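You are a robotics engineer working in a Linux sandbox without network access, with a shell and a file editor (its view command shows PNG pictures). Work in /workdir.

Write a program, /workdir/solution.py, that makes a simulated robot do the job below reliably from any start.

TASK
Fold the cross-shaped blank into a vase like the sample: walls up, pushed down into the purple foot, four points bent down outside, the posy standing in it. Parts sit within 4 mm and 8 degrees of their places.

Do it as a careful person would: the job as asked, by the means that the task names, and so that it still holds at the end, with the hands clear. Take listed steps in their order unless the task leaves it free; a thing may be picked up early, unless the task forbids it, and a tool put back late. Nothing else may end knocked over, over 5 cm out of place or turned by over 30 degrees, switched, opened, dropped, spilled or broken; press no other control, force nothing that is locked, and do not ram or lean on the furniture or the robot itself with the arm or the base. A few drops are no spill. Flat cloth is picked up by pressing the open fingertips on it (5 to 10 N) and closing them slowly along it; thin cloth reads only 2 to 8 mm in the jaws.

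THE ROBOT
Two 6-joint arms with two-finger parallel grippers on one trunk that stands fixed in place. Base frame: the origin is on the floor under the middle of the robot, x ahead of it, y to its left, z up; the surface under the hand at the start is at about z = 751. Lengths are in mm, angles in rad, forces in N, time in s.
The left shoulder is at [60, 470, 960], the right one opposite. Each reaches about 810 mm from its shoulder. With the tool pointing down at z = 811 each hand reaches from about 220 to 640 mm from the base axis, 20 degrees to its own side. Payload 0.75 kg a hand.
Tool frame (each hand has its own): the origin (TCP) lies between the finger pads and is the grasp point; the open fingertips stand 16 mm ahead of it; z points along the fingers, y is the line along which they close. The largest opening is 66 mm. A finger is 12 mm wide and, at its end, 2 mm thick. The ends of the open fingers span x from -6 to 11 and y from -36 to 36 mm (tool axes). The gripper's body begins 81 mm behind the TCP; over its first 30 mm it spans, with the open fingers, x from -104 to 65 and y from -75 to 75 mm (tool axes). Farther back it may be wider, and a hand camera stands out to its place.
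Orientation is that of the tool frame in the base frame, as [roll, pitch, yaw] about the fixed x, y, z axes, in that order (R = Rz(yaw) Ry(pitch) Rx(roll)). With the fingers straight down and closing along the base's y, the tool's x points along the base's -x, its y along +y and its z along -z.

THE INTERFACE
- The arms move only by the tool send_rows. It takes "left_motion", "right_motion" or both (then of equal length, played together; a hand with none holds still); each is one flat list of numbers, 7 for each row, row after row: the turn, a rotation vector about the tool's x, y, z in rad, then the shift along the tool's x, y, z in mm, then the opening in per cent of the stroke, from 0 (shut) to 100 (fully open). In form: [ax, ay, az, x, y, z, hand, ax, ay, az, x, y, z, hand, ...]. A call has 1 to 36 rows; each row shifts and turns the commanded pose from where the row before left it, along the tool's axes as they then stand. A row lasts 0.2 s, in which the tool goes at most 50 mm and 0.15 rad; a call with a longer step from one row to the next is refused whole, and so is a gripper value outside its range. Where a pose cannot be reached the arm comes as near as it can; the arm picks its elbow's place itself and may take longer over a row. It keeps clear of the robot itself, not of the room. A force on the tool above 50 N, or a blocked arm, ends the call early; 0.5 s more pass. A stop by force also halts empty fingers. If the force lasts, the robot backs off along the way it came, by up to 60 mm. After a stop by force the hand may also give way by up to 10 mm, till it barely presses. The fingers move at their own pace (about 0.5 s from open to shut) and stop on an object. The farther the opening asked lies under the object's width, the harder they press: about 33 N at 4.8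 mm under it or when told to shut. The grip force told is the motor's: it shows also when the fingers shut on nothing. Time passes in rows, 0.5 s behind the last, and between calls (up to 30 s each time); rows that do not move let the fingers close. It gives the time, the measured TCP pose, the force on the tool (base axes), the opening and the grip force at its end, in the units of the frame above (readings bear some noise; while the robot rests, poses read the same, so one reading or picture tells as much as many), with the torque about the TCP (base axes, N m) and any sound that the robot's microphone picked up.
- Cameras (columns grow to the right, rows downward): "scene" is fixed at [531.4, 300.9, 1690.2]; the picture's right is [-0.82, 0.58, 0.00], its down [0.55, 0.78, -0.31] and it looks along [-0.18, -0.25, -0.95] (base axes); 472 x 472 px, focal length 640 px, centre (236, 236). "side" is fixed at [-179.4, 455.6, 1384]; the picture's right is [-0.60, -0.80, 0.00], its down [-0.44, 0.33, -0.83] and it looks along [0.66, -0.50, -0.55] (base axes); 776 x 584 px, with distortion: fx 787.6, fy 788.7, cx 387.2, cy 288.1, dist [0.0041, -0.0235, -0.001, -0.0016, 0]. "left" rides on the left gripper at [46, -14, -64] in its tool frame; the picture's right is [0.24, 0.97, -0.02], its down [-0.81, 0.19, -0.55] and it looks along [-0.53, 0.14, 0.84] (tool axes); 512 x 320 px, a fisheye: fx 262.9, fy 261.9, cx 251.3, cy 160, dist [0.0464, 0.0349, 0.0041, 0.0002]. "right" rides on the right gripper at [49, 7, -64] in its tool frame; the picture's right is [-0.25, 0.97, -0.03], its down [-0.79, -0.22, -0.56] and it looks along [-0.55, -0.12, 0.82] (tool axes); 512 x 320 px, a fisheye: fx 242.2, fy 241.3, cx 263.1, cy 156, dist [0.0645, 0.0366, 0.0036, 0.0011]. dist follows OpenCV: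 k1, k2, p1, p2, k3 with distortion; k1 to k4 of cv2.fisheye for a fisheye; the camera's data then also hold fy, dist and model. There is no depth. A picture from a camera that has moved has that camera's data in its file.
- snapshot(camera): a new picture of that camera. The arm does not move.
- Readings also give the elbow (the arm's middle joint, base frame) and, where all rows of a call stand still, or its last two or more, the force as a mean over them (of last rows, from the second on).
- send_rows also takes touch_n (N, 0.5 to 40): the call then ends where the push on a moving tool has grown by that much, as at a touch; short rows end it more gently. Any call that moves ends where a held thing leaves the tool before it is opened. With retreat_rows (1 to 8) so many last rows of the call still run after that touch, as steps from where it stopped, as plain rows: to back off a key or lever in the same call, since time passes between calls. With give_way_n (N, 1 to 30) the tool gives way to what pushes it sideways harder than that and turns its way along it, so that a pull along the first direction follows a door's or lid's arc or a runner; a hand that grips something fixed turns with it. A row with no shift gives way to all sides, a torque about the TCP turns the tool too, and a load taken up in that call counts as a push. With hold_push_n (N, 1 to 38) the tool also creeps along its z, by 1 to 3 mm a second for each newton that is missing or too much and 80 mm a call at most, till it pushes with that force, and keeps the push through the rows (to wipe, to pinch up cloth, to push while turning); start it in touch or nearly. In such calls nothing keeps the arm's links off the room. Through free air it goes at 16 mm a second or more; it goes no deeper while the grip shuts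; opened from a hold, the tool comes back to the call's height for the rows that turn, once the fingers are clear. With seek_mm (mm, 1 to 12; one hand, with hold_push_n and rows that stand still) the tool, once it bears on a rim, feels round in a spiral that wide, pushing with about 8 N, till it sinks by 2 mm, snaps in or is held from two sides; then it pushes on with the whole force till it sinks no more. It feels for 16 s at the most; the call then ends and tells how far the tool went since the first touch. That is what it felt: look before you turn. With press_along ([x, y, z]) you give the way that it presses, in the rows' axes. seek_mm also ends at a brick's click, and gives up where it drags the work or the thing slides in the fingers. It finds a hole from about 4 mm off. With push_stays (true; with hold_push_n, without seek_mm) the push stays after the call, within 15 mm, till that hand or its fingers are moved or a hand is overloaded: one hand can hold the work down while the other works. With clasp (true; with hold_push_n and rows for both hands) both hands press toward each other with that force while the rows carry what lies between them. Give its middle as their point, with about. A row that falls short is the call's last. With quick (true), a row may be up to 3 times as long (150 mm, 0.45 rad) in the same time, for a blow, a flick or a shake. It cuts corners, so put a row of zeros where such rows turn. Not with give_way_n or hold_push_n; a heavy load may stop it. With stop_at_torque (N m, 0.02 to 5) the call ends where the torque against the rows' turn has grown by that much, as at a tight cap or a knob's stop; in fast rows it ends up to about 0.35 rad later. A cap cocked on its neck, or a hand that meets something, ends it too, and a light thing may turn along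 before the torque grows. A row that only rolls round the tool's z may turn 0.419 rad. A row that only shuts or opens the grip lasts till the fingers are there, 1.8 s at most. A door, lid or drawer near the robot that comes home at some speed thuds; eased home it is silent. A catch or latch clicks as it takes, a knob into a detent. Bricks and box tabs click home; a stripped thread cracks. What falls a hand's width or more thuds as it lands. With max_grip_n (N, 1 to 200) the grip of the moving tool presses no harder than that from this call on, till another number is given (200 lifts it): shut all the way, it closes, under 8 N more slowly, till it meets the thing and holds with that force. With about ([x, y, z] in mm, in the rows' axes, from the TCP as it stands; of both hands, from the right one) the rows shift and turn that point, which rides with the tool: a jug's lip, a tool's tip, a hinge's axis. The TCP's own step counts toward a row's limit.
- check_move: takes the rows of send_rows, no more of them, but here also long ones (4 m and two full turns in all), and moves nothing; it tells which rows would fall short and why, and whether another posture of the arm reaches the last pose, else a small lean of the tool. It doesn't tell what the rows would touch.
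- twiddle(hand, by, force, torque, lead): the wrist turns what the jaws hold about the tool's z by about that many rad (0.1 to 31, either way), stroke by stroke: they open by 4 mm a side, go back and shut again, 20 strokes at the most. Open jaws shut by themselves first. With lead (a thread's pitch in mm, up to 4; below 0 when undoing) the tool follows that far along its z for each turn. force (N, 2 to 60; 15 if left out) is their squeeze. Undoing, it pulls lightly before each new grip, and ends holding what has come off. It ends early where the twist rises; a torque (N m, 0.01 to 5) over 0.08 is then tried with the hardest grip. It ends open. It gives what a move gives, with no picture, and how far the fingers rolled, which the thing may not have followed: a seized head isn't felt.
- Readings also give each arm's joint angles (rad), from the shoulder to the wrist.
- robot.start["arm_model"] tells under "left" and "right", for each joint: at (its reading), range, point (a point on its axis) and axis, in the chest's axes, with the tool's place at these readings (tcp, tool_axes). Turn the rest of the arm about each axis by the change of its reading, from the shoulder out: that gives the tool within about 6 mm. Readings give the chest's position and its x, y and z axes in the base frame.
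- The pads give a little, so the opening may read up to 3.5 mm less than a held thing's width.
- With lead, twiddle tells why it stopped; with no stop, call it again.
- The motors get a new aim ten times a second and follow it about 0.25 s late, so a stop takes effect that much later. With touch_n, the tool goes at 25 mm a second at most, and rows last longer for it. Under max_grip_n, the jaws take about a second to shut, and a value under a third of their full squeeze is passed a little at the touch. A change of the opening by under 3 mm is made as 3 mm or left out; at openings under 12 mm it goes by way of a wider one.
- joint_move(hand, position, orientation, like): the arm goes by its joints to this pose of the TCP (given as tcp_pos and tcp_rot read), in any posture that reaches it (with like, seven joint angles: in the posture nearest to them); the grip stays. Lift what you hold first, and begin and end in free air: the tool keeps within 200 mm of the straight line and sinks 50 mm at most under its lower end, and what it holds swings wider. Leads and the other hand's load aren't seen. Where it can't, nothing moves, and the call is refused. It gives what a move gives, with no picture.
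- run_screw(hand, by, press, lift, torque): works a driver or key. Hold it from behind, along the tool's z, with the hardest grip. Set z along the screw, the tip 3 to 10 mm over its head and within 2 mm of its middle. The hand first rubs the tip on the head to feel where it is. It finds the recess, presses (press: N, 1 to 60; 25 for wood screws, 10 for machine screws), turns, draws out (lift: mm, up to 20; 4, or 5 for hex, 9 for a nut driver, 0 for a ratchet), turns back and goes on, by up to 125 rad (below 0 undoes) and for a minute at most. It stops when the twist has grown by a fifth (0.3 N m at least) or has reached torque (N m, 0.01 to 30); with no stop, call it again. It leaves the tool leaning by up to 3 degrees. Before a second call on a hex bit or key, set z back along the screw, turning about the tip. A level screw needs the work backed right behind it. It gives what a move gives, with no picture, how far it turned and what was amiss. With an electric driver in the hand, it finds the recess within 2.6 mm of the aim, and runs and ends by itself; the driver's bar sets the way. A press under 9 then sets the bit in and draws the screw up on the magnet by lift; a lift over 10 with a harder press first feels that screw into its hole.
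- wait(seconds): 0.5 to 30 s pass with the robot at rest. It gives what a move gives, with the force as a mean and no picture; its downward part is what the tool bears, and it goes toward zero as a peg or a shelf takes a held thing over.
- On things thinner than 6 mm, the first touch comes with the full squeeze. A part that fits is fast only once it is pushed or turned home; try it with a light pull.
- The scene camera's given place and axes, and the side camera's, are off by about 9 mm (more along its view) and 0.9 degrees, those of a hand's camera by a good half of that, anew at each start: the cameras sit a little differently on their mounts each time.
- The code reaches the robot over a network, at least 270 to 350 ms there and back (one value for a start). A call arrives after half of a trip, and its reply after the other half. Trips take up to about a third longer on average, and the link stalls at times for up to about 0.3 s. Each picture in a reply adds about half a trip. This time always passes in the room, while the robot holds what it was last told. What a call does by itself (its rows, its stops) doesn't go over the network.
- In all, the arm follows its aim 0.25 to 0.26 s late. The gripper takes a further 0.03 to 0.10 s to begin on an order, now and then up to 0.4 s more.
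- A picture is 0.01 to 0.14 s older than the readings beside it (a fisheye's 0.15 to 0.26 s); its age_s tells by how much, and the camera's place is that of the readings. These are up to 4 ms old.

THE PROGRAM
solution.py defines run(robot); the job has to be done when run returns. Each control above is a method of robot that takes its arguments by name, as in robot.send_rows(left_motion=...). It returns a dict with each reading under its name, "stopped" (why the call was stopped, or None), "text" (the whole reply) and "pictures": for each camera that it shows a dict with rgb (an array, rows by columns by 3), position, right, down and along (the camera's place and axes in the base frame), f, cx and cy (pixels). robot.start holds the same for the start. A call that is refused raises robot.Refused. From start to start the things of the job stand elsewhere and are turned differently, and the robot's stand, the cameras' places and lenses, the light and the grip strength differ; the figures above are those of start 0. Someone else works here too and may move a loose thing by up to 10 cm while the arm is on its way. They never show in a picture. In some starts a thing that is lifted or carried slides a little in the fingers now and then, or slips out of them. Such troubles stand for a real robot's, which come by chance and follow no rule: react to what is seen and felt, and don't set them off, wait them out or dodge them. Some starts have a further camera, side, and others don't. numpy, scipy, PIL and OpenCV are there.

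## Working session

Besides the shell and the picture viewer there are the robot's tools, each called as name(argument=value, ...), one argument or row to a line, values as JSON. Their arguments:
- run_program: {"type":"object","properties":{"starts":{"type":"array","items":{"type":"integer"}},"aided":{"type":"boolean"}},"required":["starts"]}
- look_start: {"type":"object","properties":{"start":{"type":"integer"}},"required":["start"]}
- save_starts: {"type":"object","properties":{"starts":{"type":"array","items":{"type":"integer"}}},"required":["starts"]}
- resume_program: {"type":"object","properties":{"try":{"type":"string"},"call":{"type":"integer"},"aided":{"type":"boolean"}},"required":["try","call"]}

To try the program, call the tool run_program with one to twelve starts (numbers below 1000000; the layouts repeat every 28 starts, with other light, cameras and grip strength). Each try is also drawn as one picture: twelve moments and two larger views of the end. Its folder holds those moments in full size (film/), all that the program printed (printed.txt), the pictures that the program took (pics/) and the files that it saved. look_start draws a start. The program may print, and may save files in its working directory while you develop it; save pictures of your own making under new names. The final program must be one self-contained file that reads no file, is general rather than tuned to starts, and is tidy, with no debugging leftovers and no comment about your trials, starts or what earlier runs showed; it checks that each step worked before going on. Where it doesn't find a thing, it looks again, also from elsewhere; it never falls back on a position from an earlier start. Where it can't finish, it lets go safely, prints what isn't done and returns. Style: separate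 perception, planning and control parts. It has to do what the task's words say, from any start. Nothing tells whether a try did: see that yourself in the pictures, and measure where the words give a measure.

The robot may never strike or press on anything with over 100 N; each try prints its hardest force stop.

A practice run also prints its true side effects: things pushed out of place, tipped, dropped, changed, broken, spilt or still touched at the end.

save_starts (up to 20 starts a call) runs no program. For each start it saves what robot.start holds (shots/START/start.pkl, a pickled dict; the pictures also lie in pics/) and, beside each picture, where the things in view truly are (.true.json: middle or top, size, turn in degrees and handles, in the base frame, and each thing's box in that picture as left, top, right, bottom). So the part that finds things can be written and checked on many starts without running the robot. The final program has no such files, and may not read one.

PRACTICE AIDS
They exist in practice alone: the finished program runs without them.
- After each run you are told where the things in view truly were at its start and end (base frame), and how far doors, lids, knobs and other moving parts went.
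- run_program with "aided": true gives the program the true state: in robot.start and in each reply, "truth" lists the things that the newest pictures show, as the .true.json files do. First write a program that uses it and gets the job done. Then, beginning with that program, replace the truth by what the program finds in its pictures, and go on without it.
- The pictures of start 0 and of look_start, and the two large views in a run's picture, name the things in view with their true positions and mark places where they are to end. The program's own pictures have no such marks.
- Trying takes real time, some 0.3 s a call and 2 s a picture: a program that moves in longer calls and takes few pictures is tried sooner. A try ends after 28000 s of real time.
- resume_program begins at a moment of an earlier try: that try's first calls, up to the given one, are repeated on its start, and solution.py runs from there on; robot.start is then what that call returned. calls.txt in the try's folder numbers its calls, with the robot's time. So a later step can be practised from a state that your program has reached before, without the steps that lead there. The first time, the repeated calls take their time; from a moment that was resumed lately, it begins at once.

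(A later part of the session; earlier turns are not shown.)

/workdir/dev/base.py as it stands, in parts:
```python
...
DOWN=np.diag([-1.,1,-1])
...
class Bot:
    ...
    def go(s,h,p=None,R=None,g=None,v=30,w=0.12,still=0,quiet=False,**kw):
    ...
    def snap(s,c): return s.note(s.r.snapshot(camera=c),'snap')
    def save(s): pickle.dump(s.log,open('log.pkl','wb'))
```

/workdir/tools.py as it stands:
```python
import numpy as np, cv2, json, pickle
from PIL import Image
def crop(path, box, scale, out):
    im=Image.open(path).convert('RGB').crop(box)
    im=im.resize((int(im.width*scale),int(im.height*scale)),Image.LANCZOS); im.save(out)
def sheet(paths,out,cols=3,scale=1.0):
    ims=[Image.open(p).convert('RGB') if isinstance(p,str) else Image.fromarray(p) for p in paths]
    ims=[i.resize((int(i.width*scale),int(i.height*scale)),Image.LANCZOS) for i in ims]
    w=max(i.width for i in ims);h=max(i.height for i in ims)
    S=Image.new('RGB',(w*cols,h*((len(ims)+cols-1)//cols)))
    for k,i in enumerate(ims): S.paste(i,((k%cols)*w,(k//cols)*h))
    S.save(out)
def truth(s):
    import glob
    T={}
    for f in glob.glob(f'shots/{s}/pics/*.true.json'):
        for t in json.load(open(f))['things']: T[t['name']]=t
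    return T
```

View /workdir/v/b.png

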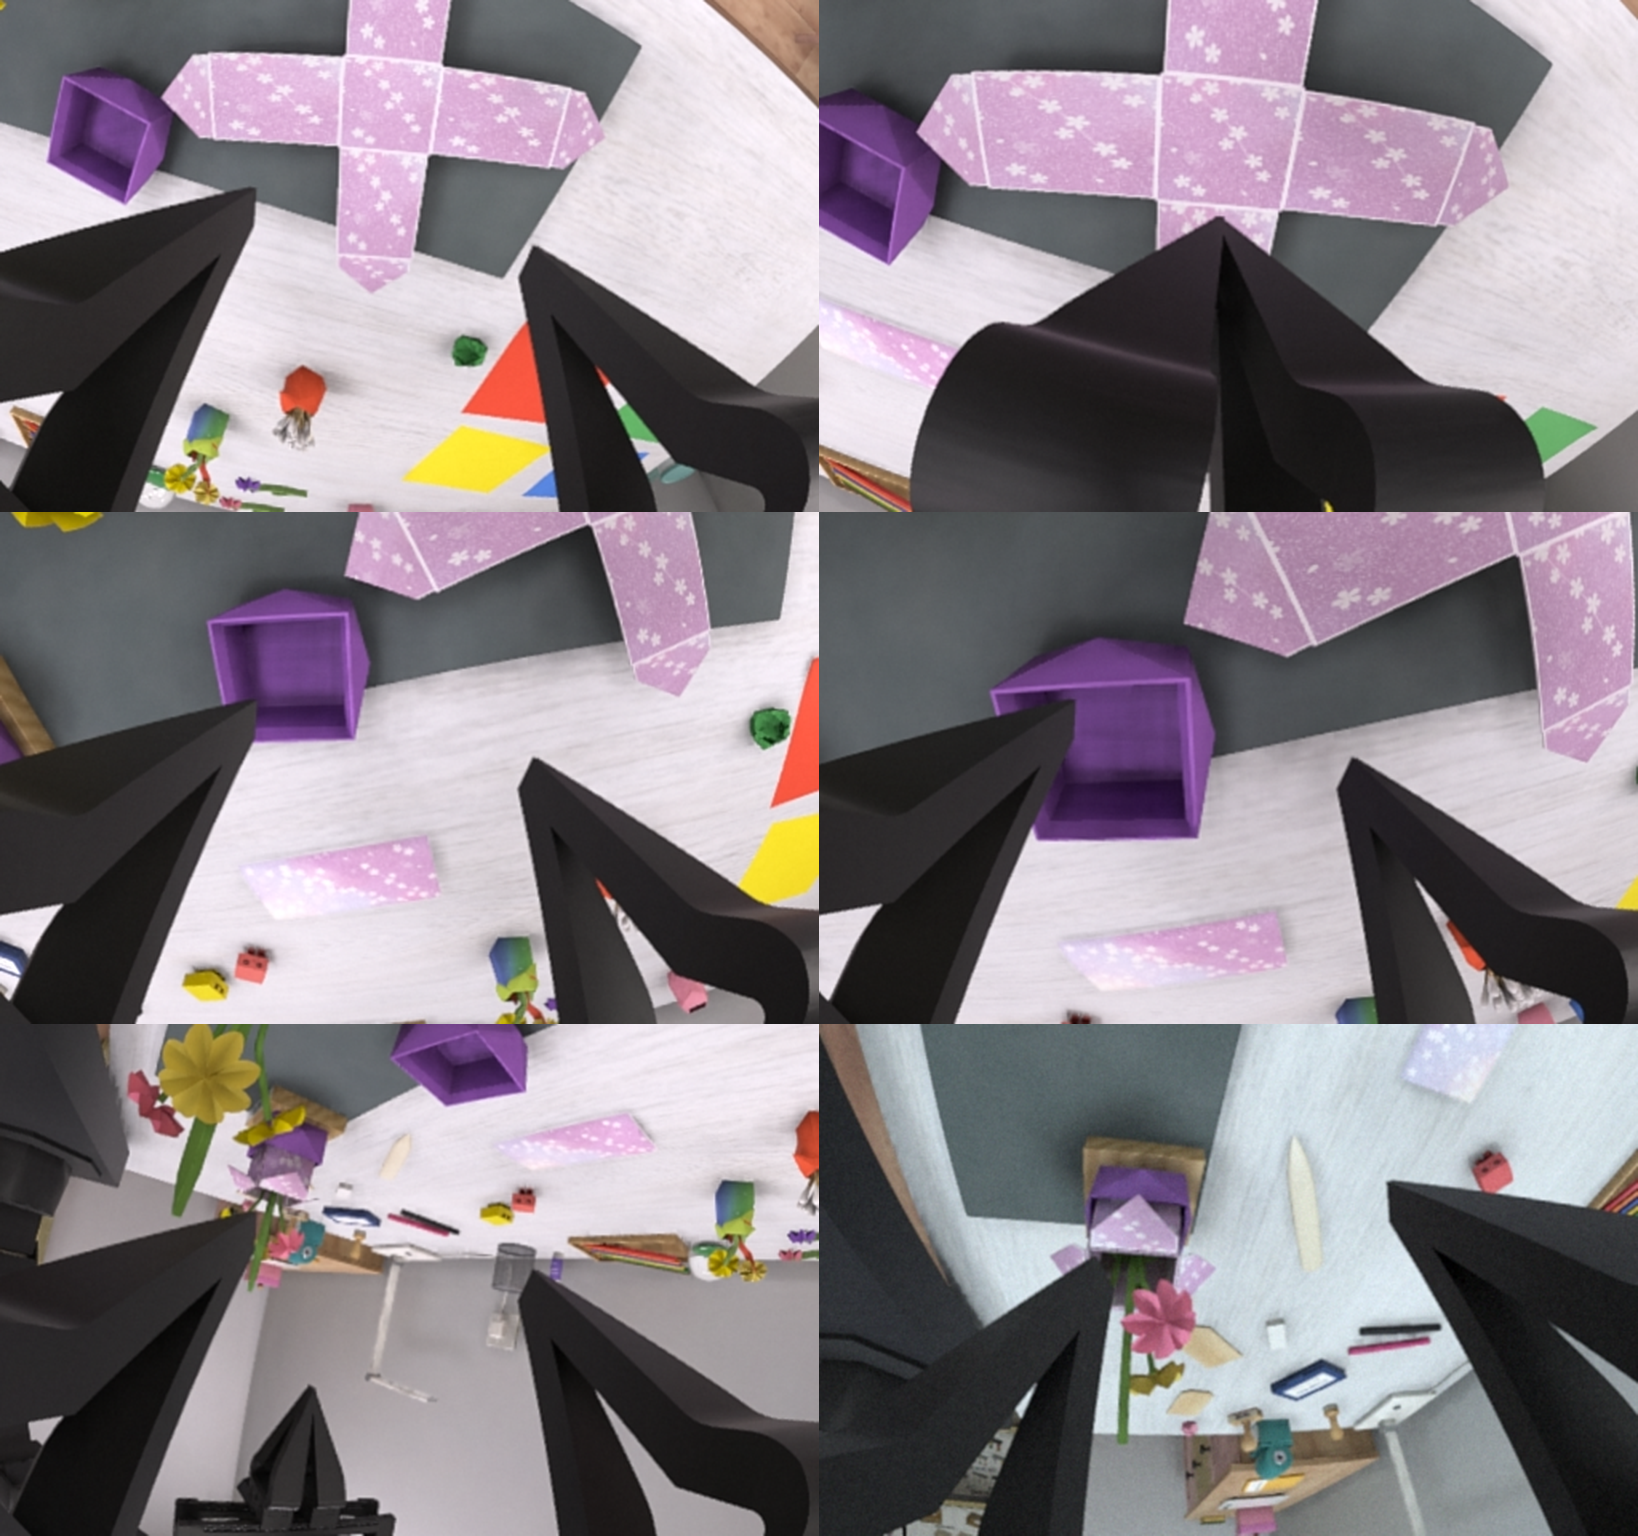

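View /workdir/v/a.png

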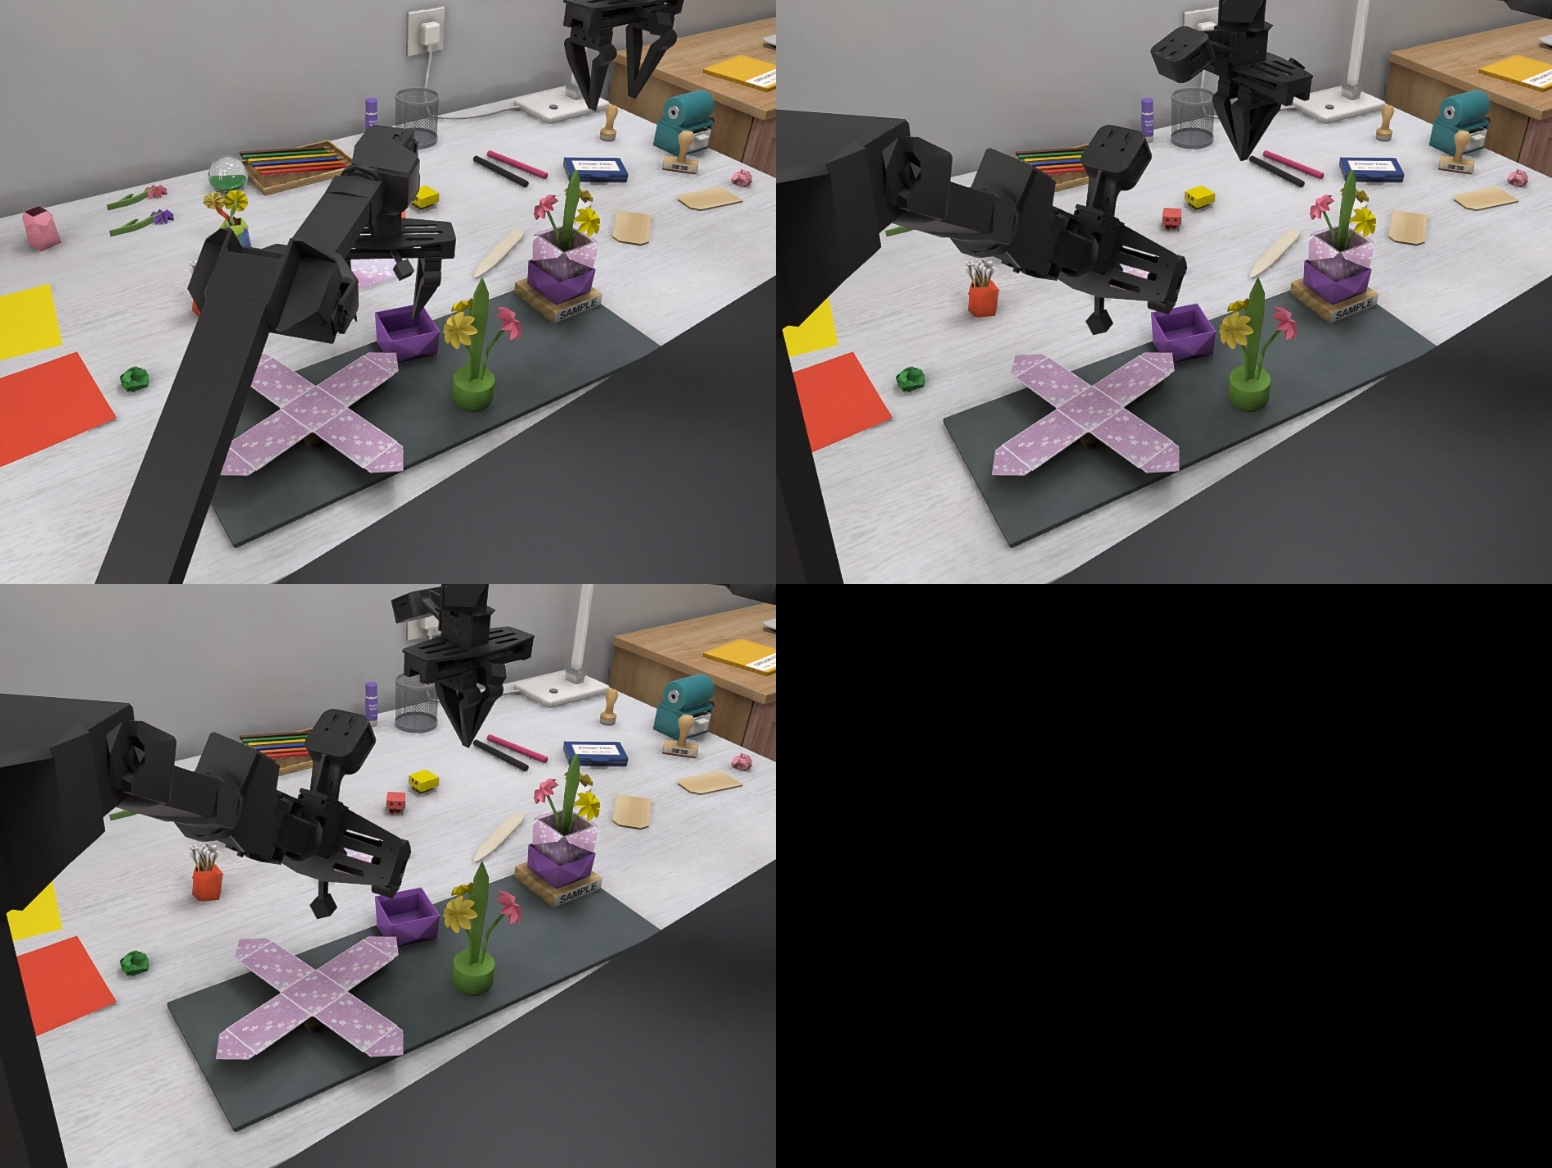

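```bash
cd /workdir && cat > geo.py <<'E'
import numpy as np, cv2, pickle
from scipy.spatial.transform import Rotation as Rot
from scipy.optimize import least_squares
from PIL import Image
np.set_printoptions(precision=2,suppress=True,linewidth=200)
def rpy(a): return Rot.from_euler('xyz',a).as_matrix()
def rv(v): return Rot.from_rotvec(v).as_matrix()
def logR(R): return Rot.from_matrix(R).as_rotvec()
def Rz(a): return rv([0,0,a])
class Cam:
    def __init__(s,d):
        s.rgb=d['rgb']; s.p=np.array(d['position'],float)
        U,_,V=np.linalg.svd(np.array([d['right'],d['down'],d['along']],float).T); s.R=U@V
        s.f=np.array([d['f'],d.get('fy',d['f'])]); s.c=np.array([d['cx'],d['cy']]); s.k=d.get('dist'); s.m=d.get('model')
    def pix(s,X):
        X=np.asarray(X,float)
        if s.m=='fisheye':
            r=np.maximum(np.hypot(X[...,0],X[...,1]),1e-9); t=np.arctan2(r,X[...,2]); k=s.k; t2=t*t
            d=t*(1+t2*(k[0]+t2*(k[1]+t2*(k[2]+t2*k[3]))))
            return X[...,:2]*(d/r)[...,None]*s.f+s.c
        x=X[...,0]/X[...,2];y=X[...,1]/X[...,2]
        if s.k:
            k1,k2,p1,p2,k3=s.k; r2=x*x+y*y; g=1+r2*(k1+r2*(k2+r2*k3))
            x,y=x*g+2*p1*x*y+p2*(r2+2*x*x),y*g+p1*(r2+2*y*y)+2*p2*x*y
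        return np.stack([x,y],-1)*s.f+s.c
    def proj(s,P): return s.pix((np.asarray(P,float)-s.p)@s.R)
    def rayc(s,uv):
        uv=np.asarray(uv,float); m=(uv-s.c)/s.f
        if s.m=='fisheye':
            d=np.maximum(np.linalg.norm(m,axis=-1),1e-9); t=d.copy(); k=s.k
            for _ in range(20):
                t2=t*t; t=d/(1+t2*(k[0]+t2*(k[1]+t2*(k[2]+t2*k[3]))))
            return np.concatenate([m*(np.sin(t)/d)[...,None],np.cos(t)[...,None]],-1)
        x=m.copy()
        for _ in range(10):
            X=np.concatenate([x,np.ones_like(x[...,:1])],-1); x=x+m-(s.pix(X)-s.c)/s.f
        return X/np.linalg.norm(X,axis=-1,keepdims=True)
    def ray(s,uv): return s.rayc(uv)@s.R.T
    def onz(s,uv,z):
        d=s.ray(uv); return s.p+d*((z-s.p[2])/d[...,2])[...,None]
def zoom(rgb,box,k,out,grid=10,pts=None):
    x0,y0,x1,y1=box
    im=cv2.resize(np.ascontiguousarray(rgb[y0:y1,x0:x1]),None,fx=k,fy=k,interpolation=cv2.INTER_CUBIC)
    if grid:
      for x in range((x0//grid+1)*grid,x1,grid):
        X=int((x-x0+.5)*k); cv2.line(im,(X,0),(X,8),(255,255,0)); 
        if x%(2*grid)==0: cv2.putText(im,str(x),(X-12,20),0,0.4,(255,255,0))
        for y in range((y0//grid+1)*grid,y1,grid): cv2.circle(im,(X,int((y-y0+.5)*k)),1,(0,255,255),-1)
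      for y in range((y0//grid+1)*grid,y1,grid):
        Y=int((y-y0+.5)*k); cv2.putText(im,str(y),(2,Y+4),0,0.4,(255,255,0))
    if pts is not None:
        for u,v in pts: cv2.circle(im,(int((u-x0+.5)*k),int((v-y0+.5)*k)),1,(255,0,0),-1)
    if out: Image.fromarray(im).save(out)
    return im
E
python3 -c "
from geo import *
L=pickle.load(open('runs/004_start0/log.pkl','rb'))
print([(i,list(l[1]['pictures'])) for i,l in enumerate(L) if l[1]['pictures']])
a=zoom(L[5][1]['pictures']['left']['rgb'],(20,0,400,200),4,None)
b=zoom(L[11][1]['pictures']['left']['rgb'],(100,0,480,170),4,None)
Image.fromarray(np.vstack([a,b])).save('v/a.png')
"
```

```text
[(0, ['scene', 'right', 'left', 'side']), (5, ['left']), (8, ['left']), (11, ['left']), (13, ['left']), (14, ['side']), (18, ['left']), (19, ['side']), (21, ['left']), (22, ['side']), (23, ['scene']), (26, ['right'])]
```

View /workdir/v/a.png

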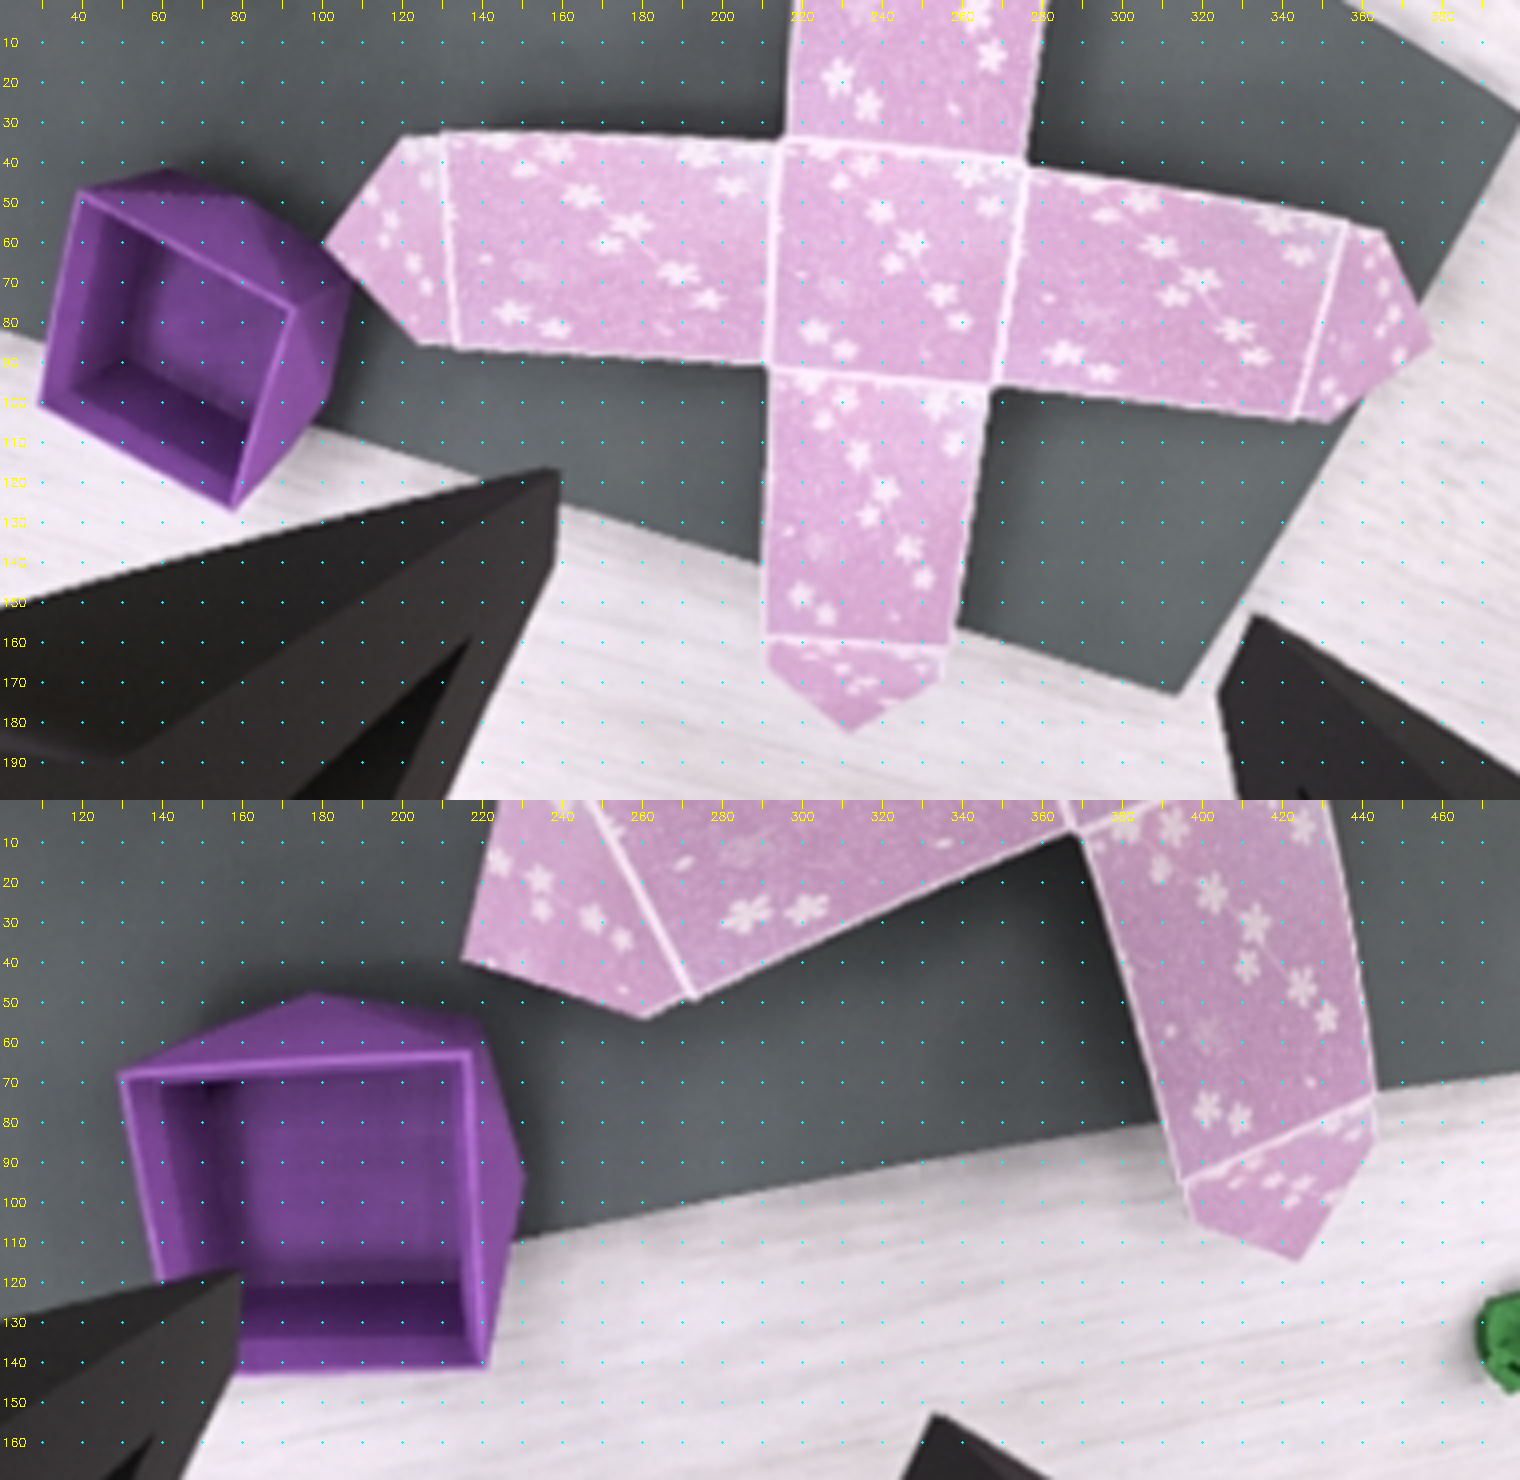

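```bash
cd /workdir && cat > m1.py <<'E'
from geo import *
L=pickle.load(open('runs/004_start0/log.pkl','rb'))
c0=np.array([369.7,131.4,790.]);R0=Rz(np.radians(9.1))
W=lambda x,y:c0+R0@[x,y,0]
def fit(i,obs):
    c=Cam(L[i][1]['pictures']['left']);p,R=c.p.copy(),c.R.copy()
    P=np.array([W(*o[0]) for o in obs]);uv=np.array([o[1] for o in obs],float)+0.5
    def f(x):
        c.p=p+x[:3];c.R=rv(x[3:])@R; return (c.proj(P)-uv).ravel()
    r=least_squares(f,np.zeros(6));f(r.x);print(r.x[:3],np.degrees(r.x[3:]),np.abs(r.fun).max())
    t=np.array(L[i-1][1]['left_tcp_pos']); print('tcp err',c.p+rv(r.x[3:])@(t-p)-t)
    return c
c=fit(5,[((-25.5,-25.5),(214.3,34.3)),((-25.5,25.5),(275.5,40.5)),((25.5,-25.5),(211.5,91.5)),((25.5,25.5),(268,96)),((-25.5,-100),(130.3,32.5)),((25.5,-100),(133.7,86.5)),((-25.5,100),(355.5,54)),((25.5,100),(343,104.5)),((100,-25.5),(210,158)),((100,25.5),(257,162))])
for n,uv in dict(tip=(100.5,60.5),tip2=(377.7,85),tip3=(231.7,182.7),sh=(120,33.3),sh2=(124,85.5),sh3=(365,57),sh4=(352,105.3)).items():
    print(n,R0.T@(c.onz(np.array(uv)+.5,790)-c0))
F=np.array([425,-42,759.]);RF=Rz(np.radians(161-180))
for uv in [(39.5,46.5),(94,76.5),(78,127.5),(29,100.5)]: print('rim',RF.T@(c.onz(np.array(uv)+.5,796)-F))
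c1=c
c=fit(11,[((25.5,-25.5),(368,7)),((25.5,-100),(273.5,49.5)),((100,-25.5),(394.5,95.5)),((100,25.5),(443.5,73)),((0,-131),(214.5,39.3)),((131,0),(424,115))])
for uv in [(129,67),(217.5,62),(222,141.5)]: print('rim',RF.T@(c.onz(np.array(uv)+.5,796)-F))
def tri(a,b):
    d1=c1.ray(np.array(a)+.5);d2=c.ray(np.array(b)+.5)
    t=np.linalg.lstsq(np.c_[d1,-d2],c.p-c1.p,rcond=None)[0]
    return RF.T@(c1.p+t[0]*d1-F),RF.T@(c.p+t[1]*d2-F)
for z in (759,761,763,780,784,788):
    print(z,[RF.T@(c.onz(np.array(uv)+.5,z)-F) for uv in [(190,121),(190,134),(141,80),(178,47.5),(231,94)]])
    print('   ',[RF.T@(c1.onz(np.array(uv)+.5,z)-F) for uv in [(37.5,96.5),(53,89),(62,41.5),(80,49)]])
E
python3 m1.py
```

```text
[-5.7   0.23  4.8 ] [ 0.42 -0.93  1.45] 0.7255985578270838
tcp err [-5.06  1.87  5.67]
tip [   0.2  -131.65    0.  ]
tip2 [ -0.12 130.75   0.  ]
tip3 [130.98  -0.01   0.  ]
sh [ -24.6  -109.68    0.  ]
sh2 [  24.38 -109.96    0.  ]
sh3 [-24.19 109.48   0.  ]
sh4 [ 24.68 109.91   0.  ]
rim [-31.9  -32.26  37.  ]
rim [-31.76  31.42  37.  ]
rim [31.36 31.12 37.  ]
rim [ 31.52 -32.38  37.  ]
[-2.59 -4.14  2.17] [ 2.21 -0.02  2.2 ] 0.6576734228995917
tcp err [-2.09  0.11  1.72]
rim [-32.53 -29.75  37.  ]
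rim [-32.2   31.99  37.  ]
rim [28.41 32.59 37.  ]
759 [array([26.66,  2.6 ,  0.  ]), array([39.6 ,  1.27,  0.  ]), array([-13.35, -36.29,   0.  ]), array([-38.33,  -1.67,   0.  ]), array([ 2.69, 39.72,  0.  ])]
    [array([ 50.64, -45.85,   0.  ]), array([ 29.73, -27.16,   0.  ]), array([-29.66, -31.17,   0.  ]), array([-32.01,  -8.17,   0.  ])]
761 [array([25.79,  2.99,  2.  ]), array([38.61,  1.67,  2.  ]), array([-13.85, -35.54,   2.  ]), array([-38.6 ,  -1.24,   2.  ]), array([ 2.05, 39.76,  2.  ])]
    [array([ 49.05, -44.61,   2.  ]), array([ 28.3 , -26.06,   2.  ]), array([-30.63, -30.04,   2.  ]), array([-32.96,  -7.22,   2.  ])]
763 [array([24.92,  3.38,  4.  ]), array([37.61,  2.07,  4.  ]), array([-14.35, -34.78,   4.  ]), array([-38.86,  -0.81,   4.  ]), array([ 1.4, 39.8,  4. ])]
    [array([ 47.45, -43.36,   4.  ]), array([ 26.87, -24.96,   4.  ]), array([-31.6 , -28.91,   4.  ]), array([-33.92,  -6.27,   4.  ])]
780 [array([17.51,  6.68, 21.  ]), array([29.18,  5.48, 21.  ]), array([-18.57, -28.39,  21.  ]), array([-41.1 ,   2.83,  21.  ]), array([-4.1 , 40.15, 21.  ])]
    [array([ 33.92, -32.8 ,  21.  ]), array([ 14.7 , -15.61,  21.  ]), array([-39.89, -19.3 ,  21.  ]), array([-42.05,   1.84,  21.  ])]
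784 [array([15.77,  7.45, 25.  ]), array([27.2 ,  6.28, 25.  ]), array([-19.56, -26.89,  25.  ]), array([-41.62,   3.69,  25.  ]), array([-5.39, 40.24, 25.  ])]
    [array([ 30.74, -30.31,  25.  ]), array([ 11.84, -13.41,  25.  ]), array([-41.84, -17.04,  25.  ]), array([-43.96,   3.74,  25.  ])]
788 [array([14.03,  8.23, 29.  ]), array([25.22,  7.08, 29.  ]), array([-20.56, -25.38,  29.  ]), array([-42.15,   4.54,  29.  ]), array([-6.68, 40.32, 29.  ])]
    [array([ 27.55, -27.83,  29.  ]), array([  8.98, -11.22,  29.  ]), array([-43.79, -14.78,  29.  ]), array([-45.88,   5.65,  29.  ])]
```

save_starts(
  starts=[28,29,45,55,83,1001,500027],
)

```text
shots/28: start.pkl, pics/000_scene.true.json, pics/000_right.true.json, pics/000_left.true.json, pics/000_side.true.json
shots/29: start.pkl, pics/000_scene.true.json, pics/000_right.true.json, pics/000_left.true.json, pics/000_side.true.json
shots/45: start.pkl, pics/000_scene.true.json, pics/000_right.true.json, pics/000_left.true.json, pics/000_side.true.json
shots/55: start.pkl, pics/000_scene.true.json, pics/000_right.true.json, pics/000_left.true.json, pics/000_side.true.json
shots/83: start.pkl, pics/000_scene.true.json, pics/000_right.true.json, pics/000_left.true.json, pics/000_side.true.json
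shots/1001: start.pkl, pics/000_scene.true.json, pics/000_right.true.json, pics/000_left.true.json, pics/000_side.true.json
shots/500027: start.pkl, pics/000_scene.true.json, pics/000_right.true.json, pics/000_left.true.json, pics/000_side.true.json
```

```bash
cd /workdir && python3 -c "
from tools import *
import os
for s in [0,28,1,29,45,27,55,83,21,1001,3,500027]:
    T=truth(s)
    o=f'{s:2d} {s%28} side={int(os.path.exists(f\"shots/{s}/pics/000_side.png\"))}'
    for n in ['purple vase foot','blossom vase blank','paper posy','sample vase','folding board']:
        if n in T: t=T[n]; o+=' | '+n.split()[-1]+' %d,%d,%d'%tuple(t['centre'])+' y%d t%d s%d'%(t['yaw'],t['tilt'],max(t['size']))
    print(o)
from geo import *
for s in list(range(10))+[28,29]:
    d=pickle.load(open(f'shots/{s}/start.pkl','rb'))
    o=''
    for h in ('left','right'):
        c=Cam(d['pictures'][h]);R=rpy(d[h+'_tcp_rot']);p=np.array(d[h+'_tcp_pos'])
        o+=f'{R.T@(c.p-p)} {R.T@c.R[:,2]} f{c.f[0]} {c.rgb.shape[:2]} tcp{p.round()} | '
    print(s,o,d['pictures']['scene']['position'],d['pictures']['scene']['f'])
"
```

```text
 0 0 side=1 | foot 425,-42,777 y161 t0 s78 | blank 370,131,790 y99 t0 s52 | posy 302,-39,845 y68 t0 s172 | vase 379,-271,857 y-96 t0 s195 | board 354,-21,770 y-96 t0 s580
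28 0 side=1 | foot 425,-42,777 y161 t0 s78 | blank 370,131,790 y99 t0 s52 | posy 302,-39,845 y68 t0 s172 | vase 379,-271,857 y-96 t0 s195 | board 354,-21,770 y-96 t0 s580
 1 1 side=1 | foot 478,-87,766 y-172 t13 s78 | blank 351,160,779 y-86 t0 s52 | posy 330,-130,834 y-37 t0 s172 | vase 429,-229,846 y-87 t0 s195 | board 364,12,759 y-87 t0 s580
29 1 side=1 | foot 478,-87,766 y-172 t13 s78 | blank 351,160,779 y-86 t0 s52 | posy 330,-130,834 y-37 t0 s172 | vase 429,-229,846 y-87 t0 s195 | board 364,12,759 y-87 t0 s580
45 17 side=1 | foot 460,-121,782 y33 t0 s78 | blank 388,140,794 y105 t0 s52 | posy 303,-178,850 y-158 t0 s172 | vase 404,-257,861 y-95 t0 s195 | board 371,-8,775 y-95 t0 s580
27 27 side=1 | foot 320,-67,780 y4 t0 s78 | blank 381,153,792 y66 t0 s52 | posy 579,-73,782 y83 t84 s172 | vase 406,-244,859 y-95 t0 s195 | board 374,5,772 y-95 t0 s580
55 27 side=1 | foot 320,-67,780 y4 t0 s78 | blank 381,153,792 y66 t0 s52 | posy 603,-28,782 y70 t84 s172 | vase 406,-244,859 y-95 t0 s195 | board 374,5,772 y-95 t0 s580
83 27 side=1 | foot 320,-67,780 y4 t0 s78 | blank 381,153,792 y66 t0 s52 | posy 582,-28,782 y68 t84 s172 | vase 406,-244,859 y-95 t0 s195 | board 374,5,772 y-95 t0 s580
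21 21 side=1 | foot 479,-75,783 y-132 t0 s78 | blank 390,102,795 y-73 t0 s52 | posy 485,32,851 y112 t0 s172 | vase 473,-289,862 y-86 t0 s195 | board 405,-48,776 y-86 t0 s580
1001 21 side=1 | foot 479,-75,783 y-132 t0 s78 | blank 390,102,795 y-73 t0 s52 | posy 485,32,851 y112 t0 s172 | vase 473,-289,862 y-86 t0 s195 | board 405,-48,776 y-86 t0 s580
 3 3 side=1 | foot 432,-56,767 y-73 t0 s78 | blank 366,97,779 y-101 t0 s52 | posy 321,-115,834 y-176 t0 s172 | vase 396,-300,846 y-93 t0 s195 | board 356,-53,759 y-93 t0 s580
500027 3 side=1 | foot 432,-56,767 y-73 t0 s78 | blank 366,97,779 y-101 t0 s52 | posy 321,-115,834 y-176 t0 s172 | vase 396,-300,846 y-93 t0 s195 | board 356,-53,759 y-93 t0 s580
0 [ 46.24 -14.02 -63.55] [-0.53  0.14  0.84] f262.9 (320, 512) tcp[ 318.  154. 1013.] | [ 48.95   8.14 -64.27] [-0.55 -0.12  0.82] f242.2 (320, 512) tcp[ 326. -135. 1000.] |  [ 531.4  300.9 1690.2] 640.0
1 [ 53.6  -12.23 -64.62] [-0.6   0.17  0.79] f247.2 (320, 512) tcp[ 269.  107. 1070.] | [ 52.28  17.13 -67.7 ] [-0.56 -0.17  0.81] f253.3 (320, 512) tcp[ 317. -155. 1036.] |  [ 452.   349.3 1674.1] 499.7
2 [ 47.89 -12.3  -64.99] [-0.62  0.17  0.76] f245.3 (320, 512) tcp[ 336.  110. 1026.] | [ 49.25  10.08 -65.41] [-0.56 -0.12  0.82] f248.8 (320, 512) tcp[ 313. -733. 1071.] |  [ 570.8   42.4 1992. ] 648.4
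3 [ 46.37 -16.89 -64.2 ] [-0.57  0.19  0.8 ] f239.6 (320, 512) tcp[385. 161. 967.] | [ 49.78  13.81 -66.46] [-0.58 -0.13  0.81] f232.0 (320, 512) tcp[ 304. -181. 1068.] |  [ 186.3   61.4 1705. ] 498.8
4 [ 49.19 -11.7  -68.55] [-0.59  0.09  0.8 ] f262.0 (320, 512) tcp[344.  78. 978.] | [ 51.43  11.52 -68.69] [-0.62 -0.1   0.78] f229.7 (320, 512) tcp[ 380. -243. 1044.] |  [ 455.2  216.7 1712.3] 513.9
5 [ 51.38 -11.06 -67.42] [-0.54  0.12  0.83] f233.3 (320, 512) tcp[ 334.  116. 1017.] | [ 54.71  18.25 -68.27] [-0.54 -0.21  0.81] f263.8 (320, 512) tcp[ 300. -186. 1083.] |  [ 432.4  312.9 2043.7] 648.4
6 [ 47.71 -12.17 -66.2 ] [-0.59  0.19  0.78] f238.3 (320, 512) tcp[ 334.  115. 1012.] | [ 52.29  12.16 -65.92] [-0.56 -0.19  0.81] f261.4 (320, 512) tcp[ 382. -166.  975.] |  [ 479.1  374.4 2041.3] 648.4
7 [ 47.92  -8.25 -63.91] [-0.58  0.21  0.79] f230.9 (320, 512) tcp[ 288.   23. 1057.] | [ 46.89  13.53 -64.18] [-0.65 -0.12  0.75] f246.9 (320, 512) tcp[ 362. -365. 1029.] |  [ 385.5  388.1 2029.8] 648.4
8 [ 54.61 -13.33 -68.04] [-0.6   0.16  0.78] f261.2 (320, 512) tcp[ 376.  182. 1002.] | [ 51.02  18.5  -69.19] [-0.58 -0.12  0.81] f239.6 (320, 512) tcp[ 370. -194. 1019.] |  [ 463.4  362.7 2035.4] 648.4
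9 [ 56.04 -17.12 -68.74] [-0.59  0.09  0.8 ] f249.0 (320, 512) tcp[ 327.  134. 1013.] | [ 51.8   11.86 -62.97] [-0.61 -0.19  0.77] f241.0 (320, 512) tcp[ 308. -174. 1052.] |  [ 556.   233.6 1694.3] 534.9
28 [ 49.78 -14.31 -64.9 ] [-0.55  0.13  0.82] f257.9 (320, 512) tcp[ 330.  126. 1002.] | [ 49.75  10.25 -67.52] [-0.62 -0.18  0.76] f247.8 (320, 512) tcp[ 264. -118. 1088.] |  [ 556.   287.  1688.1] 588.2
29 [ 46.38 -11.77 -66.04] [-0.57  0.17  0.8 ] f260.6 (320, 512) tcp[ 274.   93. 1073.] | [ 50.42  20.92 -64.52] [-0.61 -0.2   0.77] f250.2 (320, 512) tcp[ 319. -152. 1045.] |  [ 290.4  230.7 1702.6] 506.3
```

```bash
cd /workdir && python3 -c "
from tools import *
sheet([f'shots/{s}/pics/000_left.png' for s in range(1,25)],'v/b.png',4,0.8)
"
```

```text
(no output)
```

View /workdir/v/b.png

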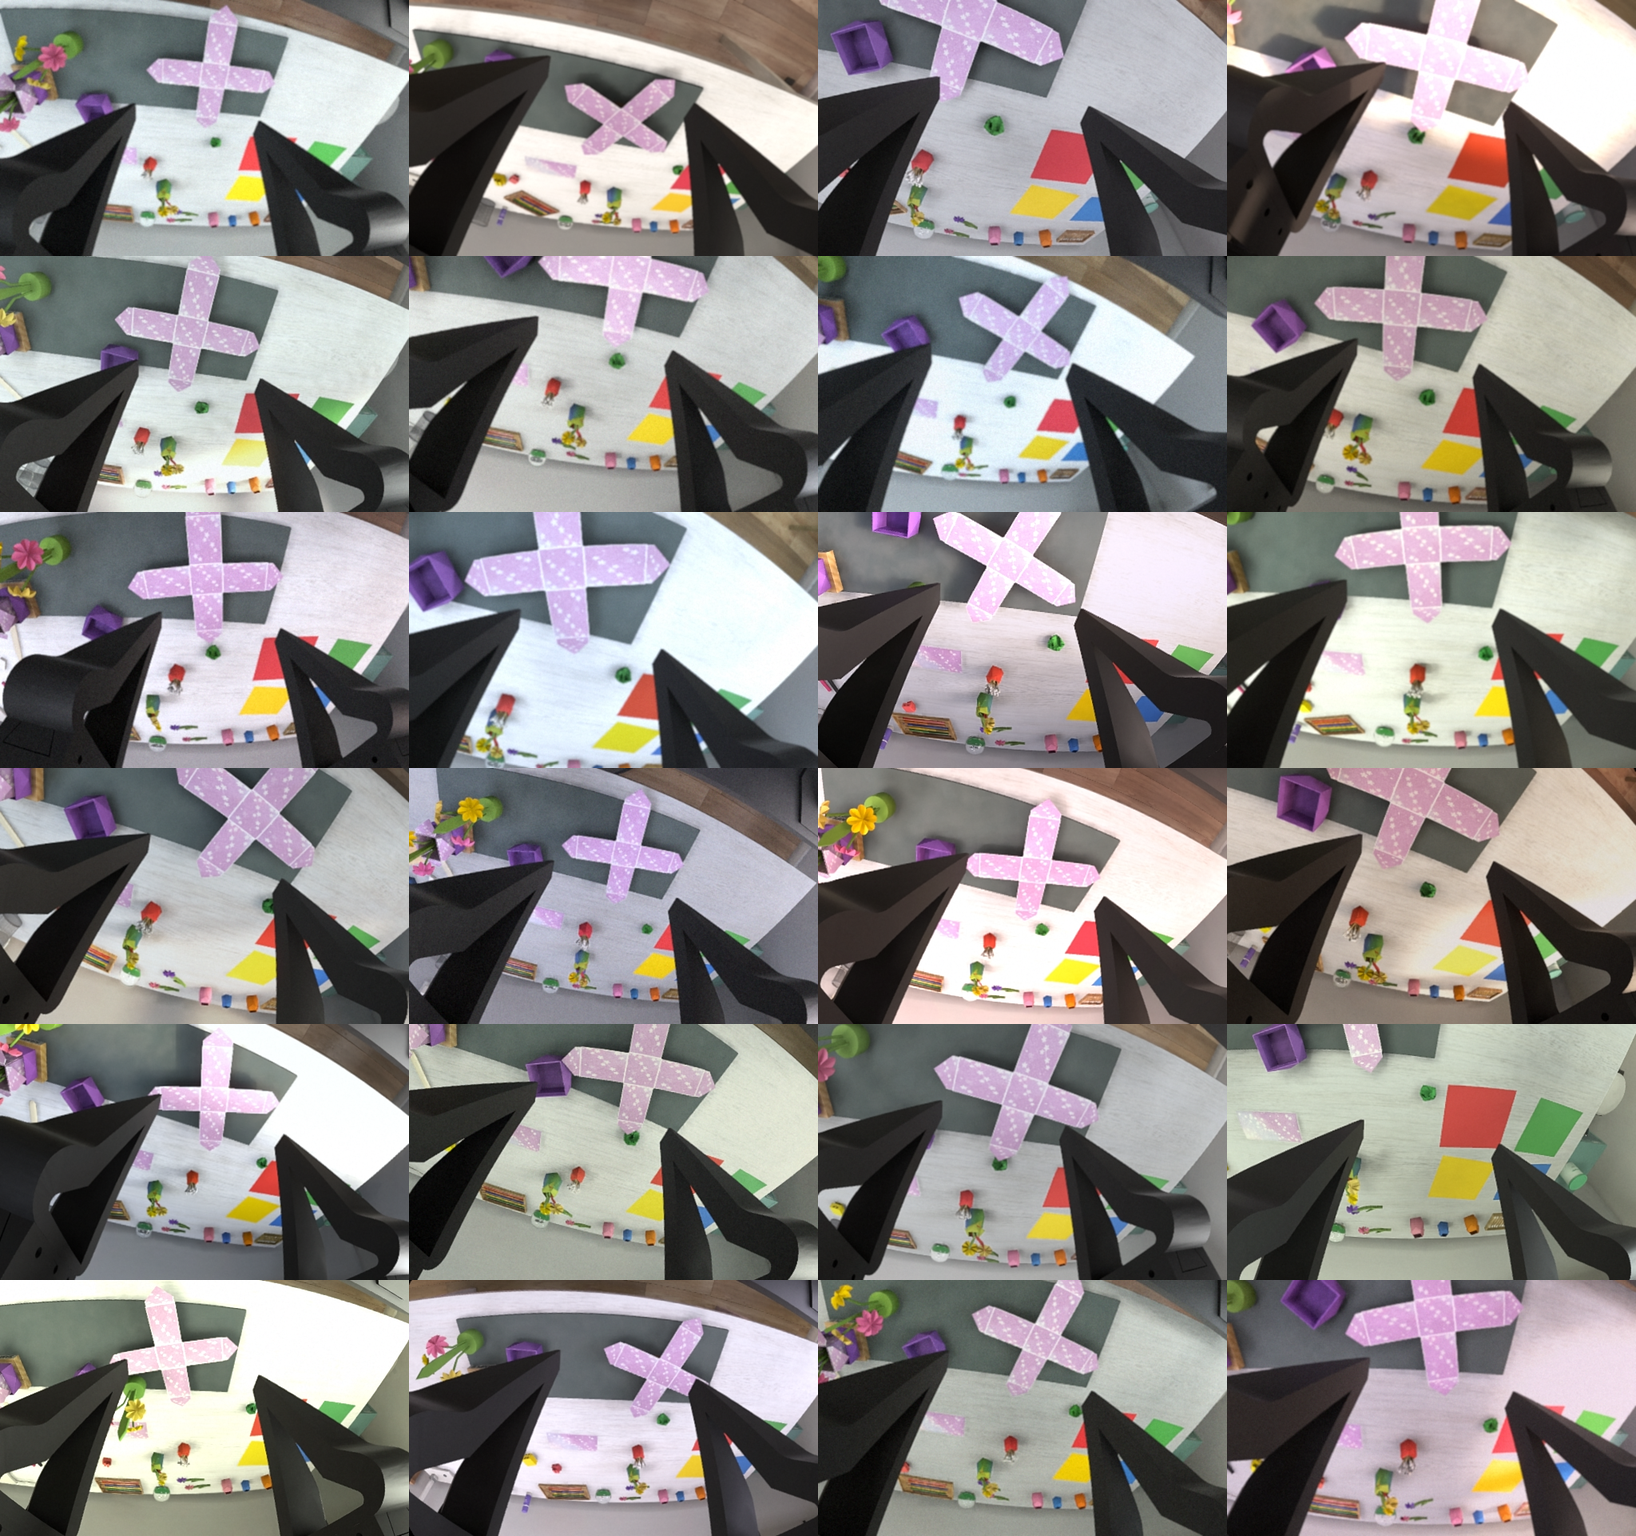

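```bash
cd /workdir && cat > dev/kin.py <<'E'
SH={'left':np.array([60.,470,960]),'right':np.array([60.,-470,960])}
SG={'left':np.array([-1,1,1,-1,1,-1.]),'right':np.ones(6)}
L1,A1,L2,L3=305.85,0.196,300.0,199.8
LO=np.array([-3.05,-1.81,0.035,-3.05,-1.83,-3.05]);HI=np.array([3.05,1.22,3.10,3.05,2.19,3.05])
def Rx(a):
    c,s=np.cos(a),np.sin(a); return np.array([[1,0,0],[0,c,-s],[0,s,c]])
def Ry(a):
    c,s=np.cos(a),np.sin(a); return np.array([[c,0,s],[0,1,0],[-s,0,c]])
TOOL=np.array([[0,0,1.],[0,1,0],[-1,0,0]])
def q6(h,q7): return np.array(q7,float)[[0,1,3,4,5,6]]*SG[h]
def q7(h,q): return [float(x) for x in np.insert(q*SG[h],2,0)]
def fk(h,q):
    B=Rz(q[0]); e=SH[h]+B@[L1*np.sin(q[1]+A1),0,L1*np.cos(q[1]+A1)]
    F=B@Ry(q[1]+q[2]-np.pi/2); w=e+F[:,0]*L2
    R=F@Rx(q[3])@Ry(q[4])@Rx(q[5])@TOOL
    return w+R[:,2]*L3,R
def ik(h,p,R,flip=False):
    w=np.asarray(p,float)-R[:,2]*L3-SH[h]; q0=np.arctan2(w[1],w[0]); r=np.hypot(w[0],w[1]); d=np.hypot(r,w[2])
    if d>L1+L2: return None
    q1=np.arctan2(r,w[2])-np.arccos((L1*L1+d*d-L2*L2)/(2*L1*d))-A1
    q2=np.pi-np.arccos((L1*L1+L2*L2-d*d)/(2*L1*L2))+A1
    M=(Rz(q0)@Ry(q1+q2-np.pi/2)).T@R@TOOL.T
    s=-1 if flip else 1
    return np.array([q0,q1,q2,np.arctan2(s*M[1,0],-s*M[2,0]),s*np.arccos(np.clip(M[0,0],-1,1)),np.arctan2(s*M[0,1],s*M[0,2])])
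E
cat > t.py <<'E'
from geo import *
exec(open('dev/kin.py').read())
L=pickle.load(open('runs/004_start0/log.pkl','rb'))
for l in L[::3]:
    r=l[1]
    if 'left_tcp_pos' not in r: continue
    for h in('left','right'):
        q=q6(h,r[h+'_joint angles']);p,R=fk(h,q)
        print(h,p-r[h+'_tcp_pos'],np.degrees(logR(R@rpy(r[h+'_tcp_rot']).T)),np.abs(ik(h,p,R)-q).max().round(4))
E
python3 t.py
cat > dev/e2.py <<'E'
def run(robot):
    b=Bot(robot)
    T=b.truth['blossom vase blank'];c=np.array(T['centre'])
    rng=np.random.default_rng(1)
    try:
        b.go('right',[330,-300,1080],DOWN)
        b.go('left',c+[-60,0,200],DOWN,still=1)
        p=b.cmd['left'][0]
        for d in [[0,0,2]]*6+[[0,0,-2]]*10+[[2,0,0]]*6+[[-2,0,0]]*6:
            p=p+d; b.go('left',p)
        n=0
        while n<30:
            R=Rz(rng.uniform(-2.0,0.6))@rv([rng.uniform(-.5,.5),rng.uniform(-0.5,0.3),0])@DOWN
            p=c-R@[rng.uniform(-30,0),rng.uniform(-20,20),rng.uniform(90,200)]
            q=ik('left',p,R)
            if q is None or q[2]<0.7 or q[4]<0.4 or q[4]>2.0: continue
            n+=1
            b.go('left',p,R,still=2,g=100 if n%5 else [0,25,50][n//5%3]); b.snap('left')
    finally: b.save()
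E
cat dev/base.py dev/kin.py dev/e2.py > solution.py
```

```text
left [-0.19  0.18 -0.35] [ 0.    0.12 -0.01] 0.0
right [-0.   -0.34  0.08] [-0.04  0.04 -0.04] 0.0
left [-0.18  0.09 -0.43] [ 0.06  0.15 -0.  ] 0.0
right [ 0.36 -0.34 -0.42] [-0.12  0.07 -0.01] 0.0
left [-0.14 -0.1   0.21] [-0.09  0.05  0.02] 0.0
right [-0.17  0.05  0.38] [ 0.05  0.03 -0.  ] 0.0
left [0.58 0.33 0.3 ] [0.03 0.02 0.06] 0.0
right [-0.27  0.15  0.38] [0.05 0.03 0.11] 0.0
left [-0.48  0.05 -0.59] [ 0.08  0.07 -0.13] 0.0
right [-0.36  0.01 -0.12] [-0.02  0.12  0.11] 0.0
left [-0.31  0.13 -0.58] [ 0.08  0.13 -0.05] 0.0
right [-0.36  0.01 -0.12] [-0.02  0.12  0.11] 0.0
left [ 0.25 -0.1   0.03] [-0.03  0.02 -0.05] 0.0
right [-0.34 -0.04  0.17] [0.02 0.02 0.04] 0.0
```

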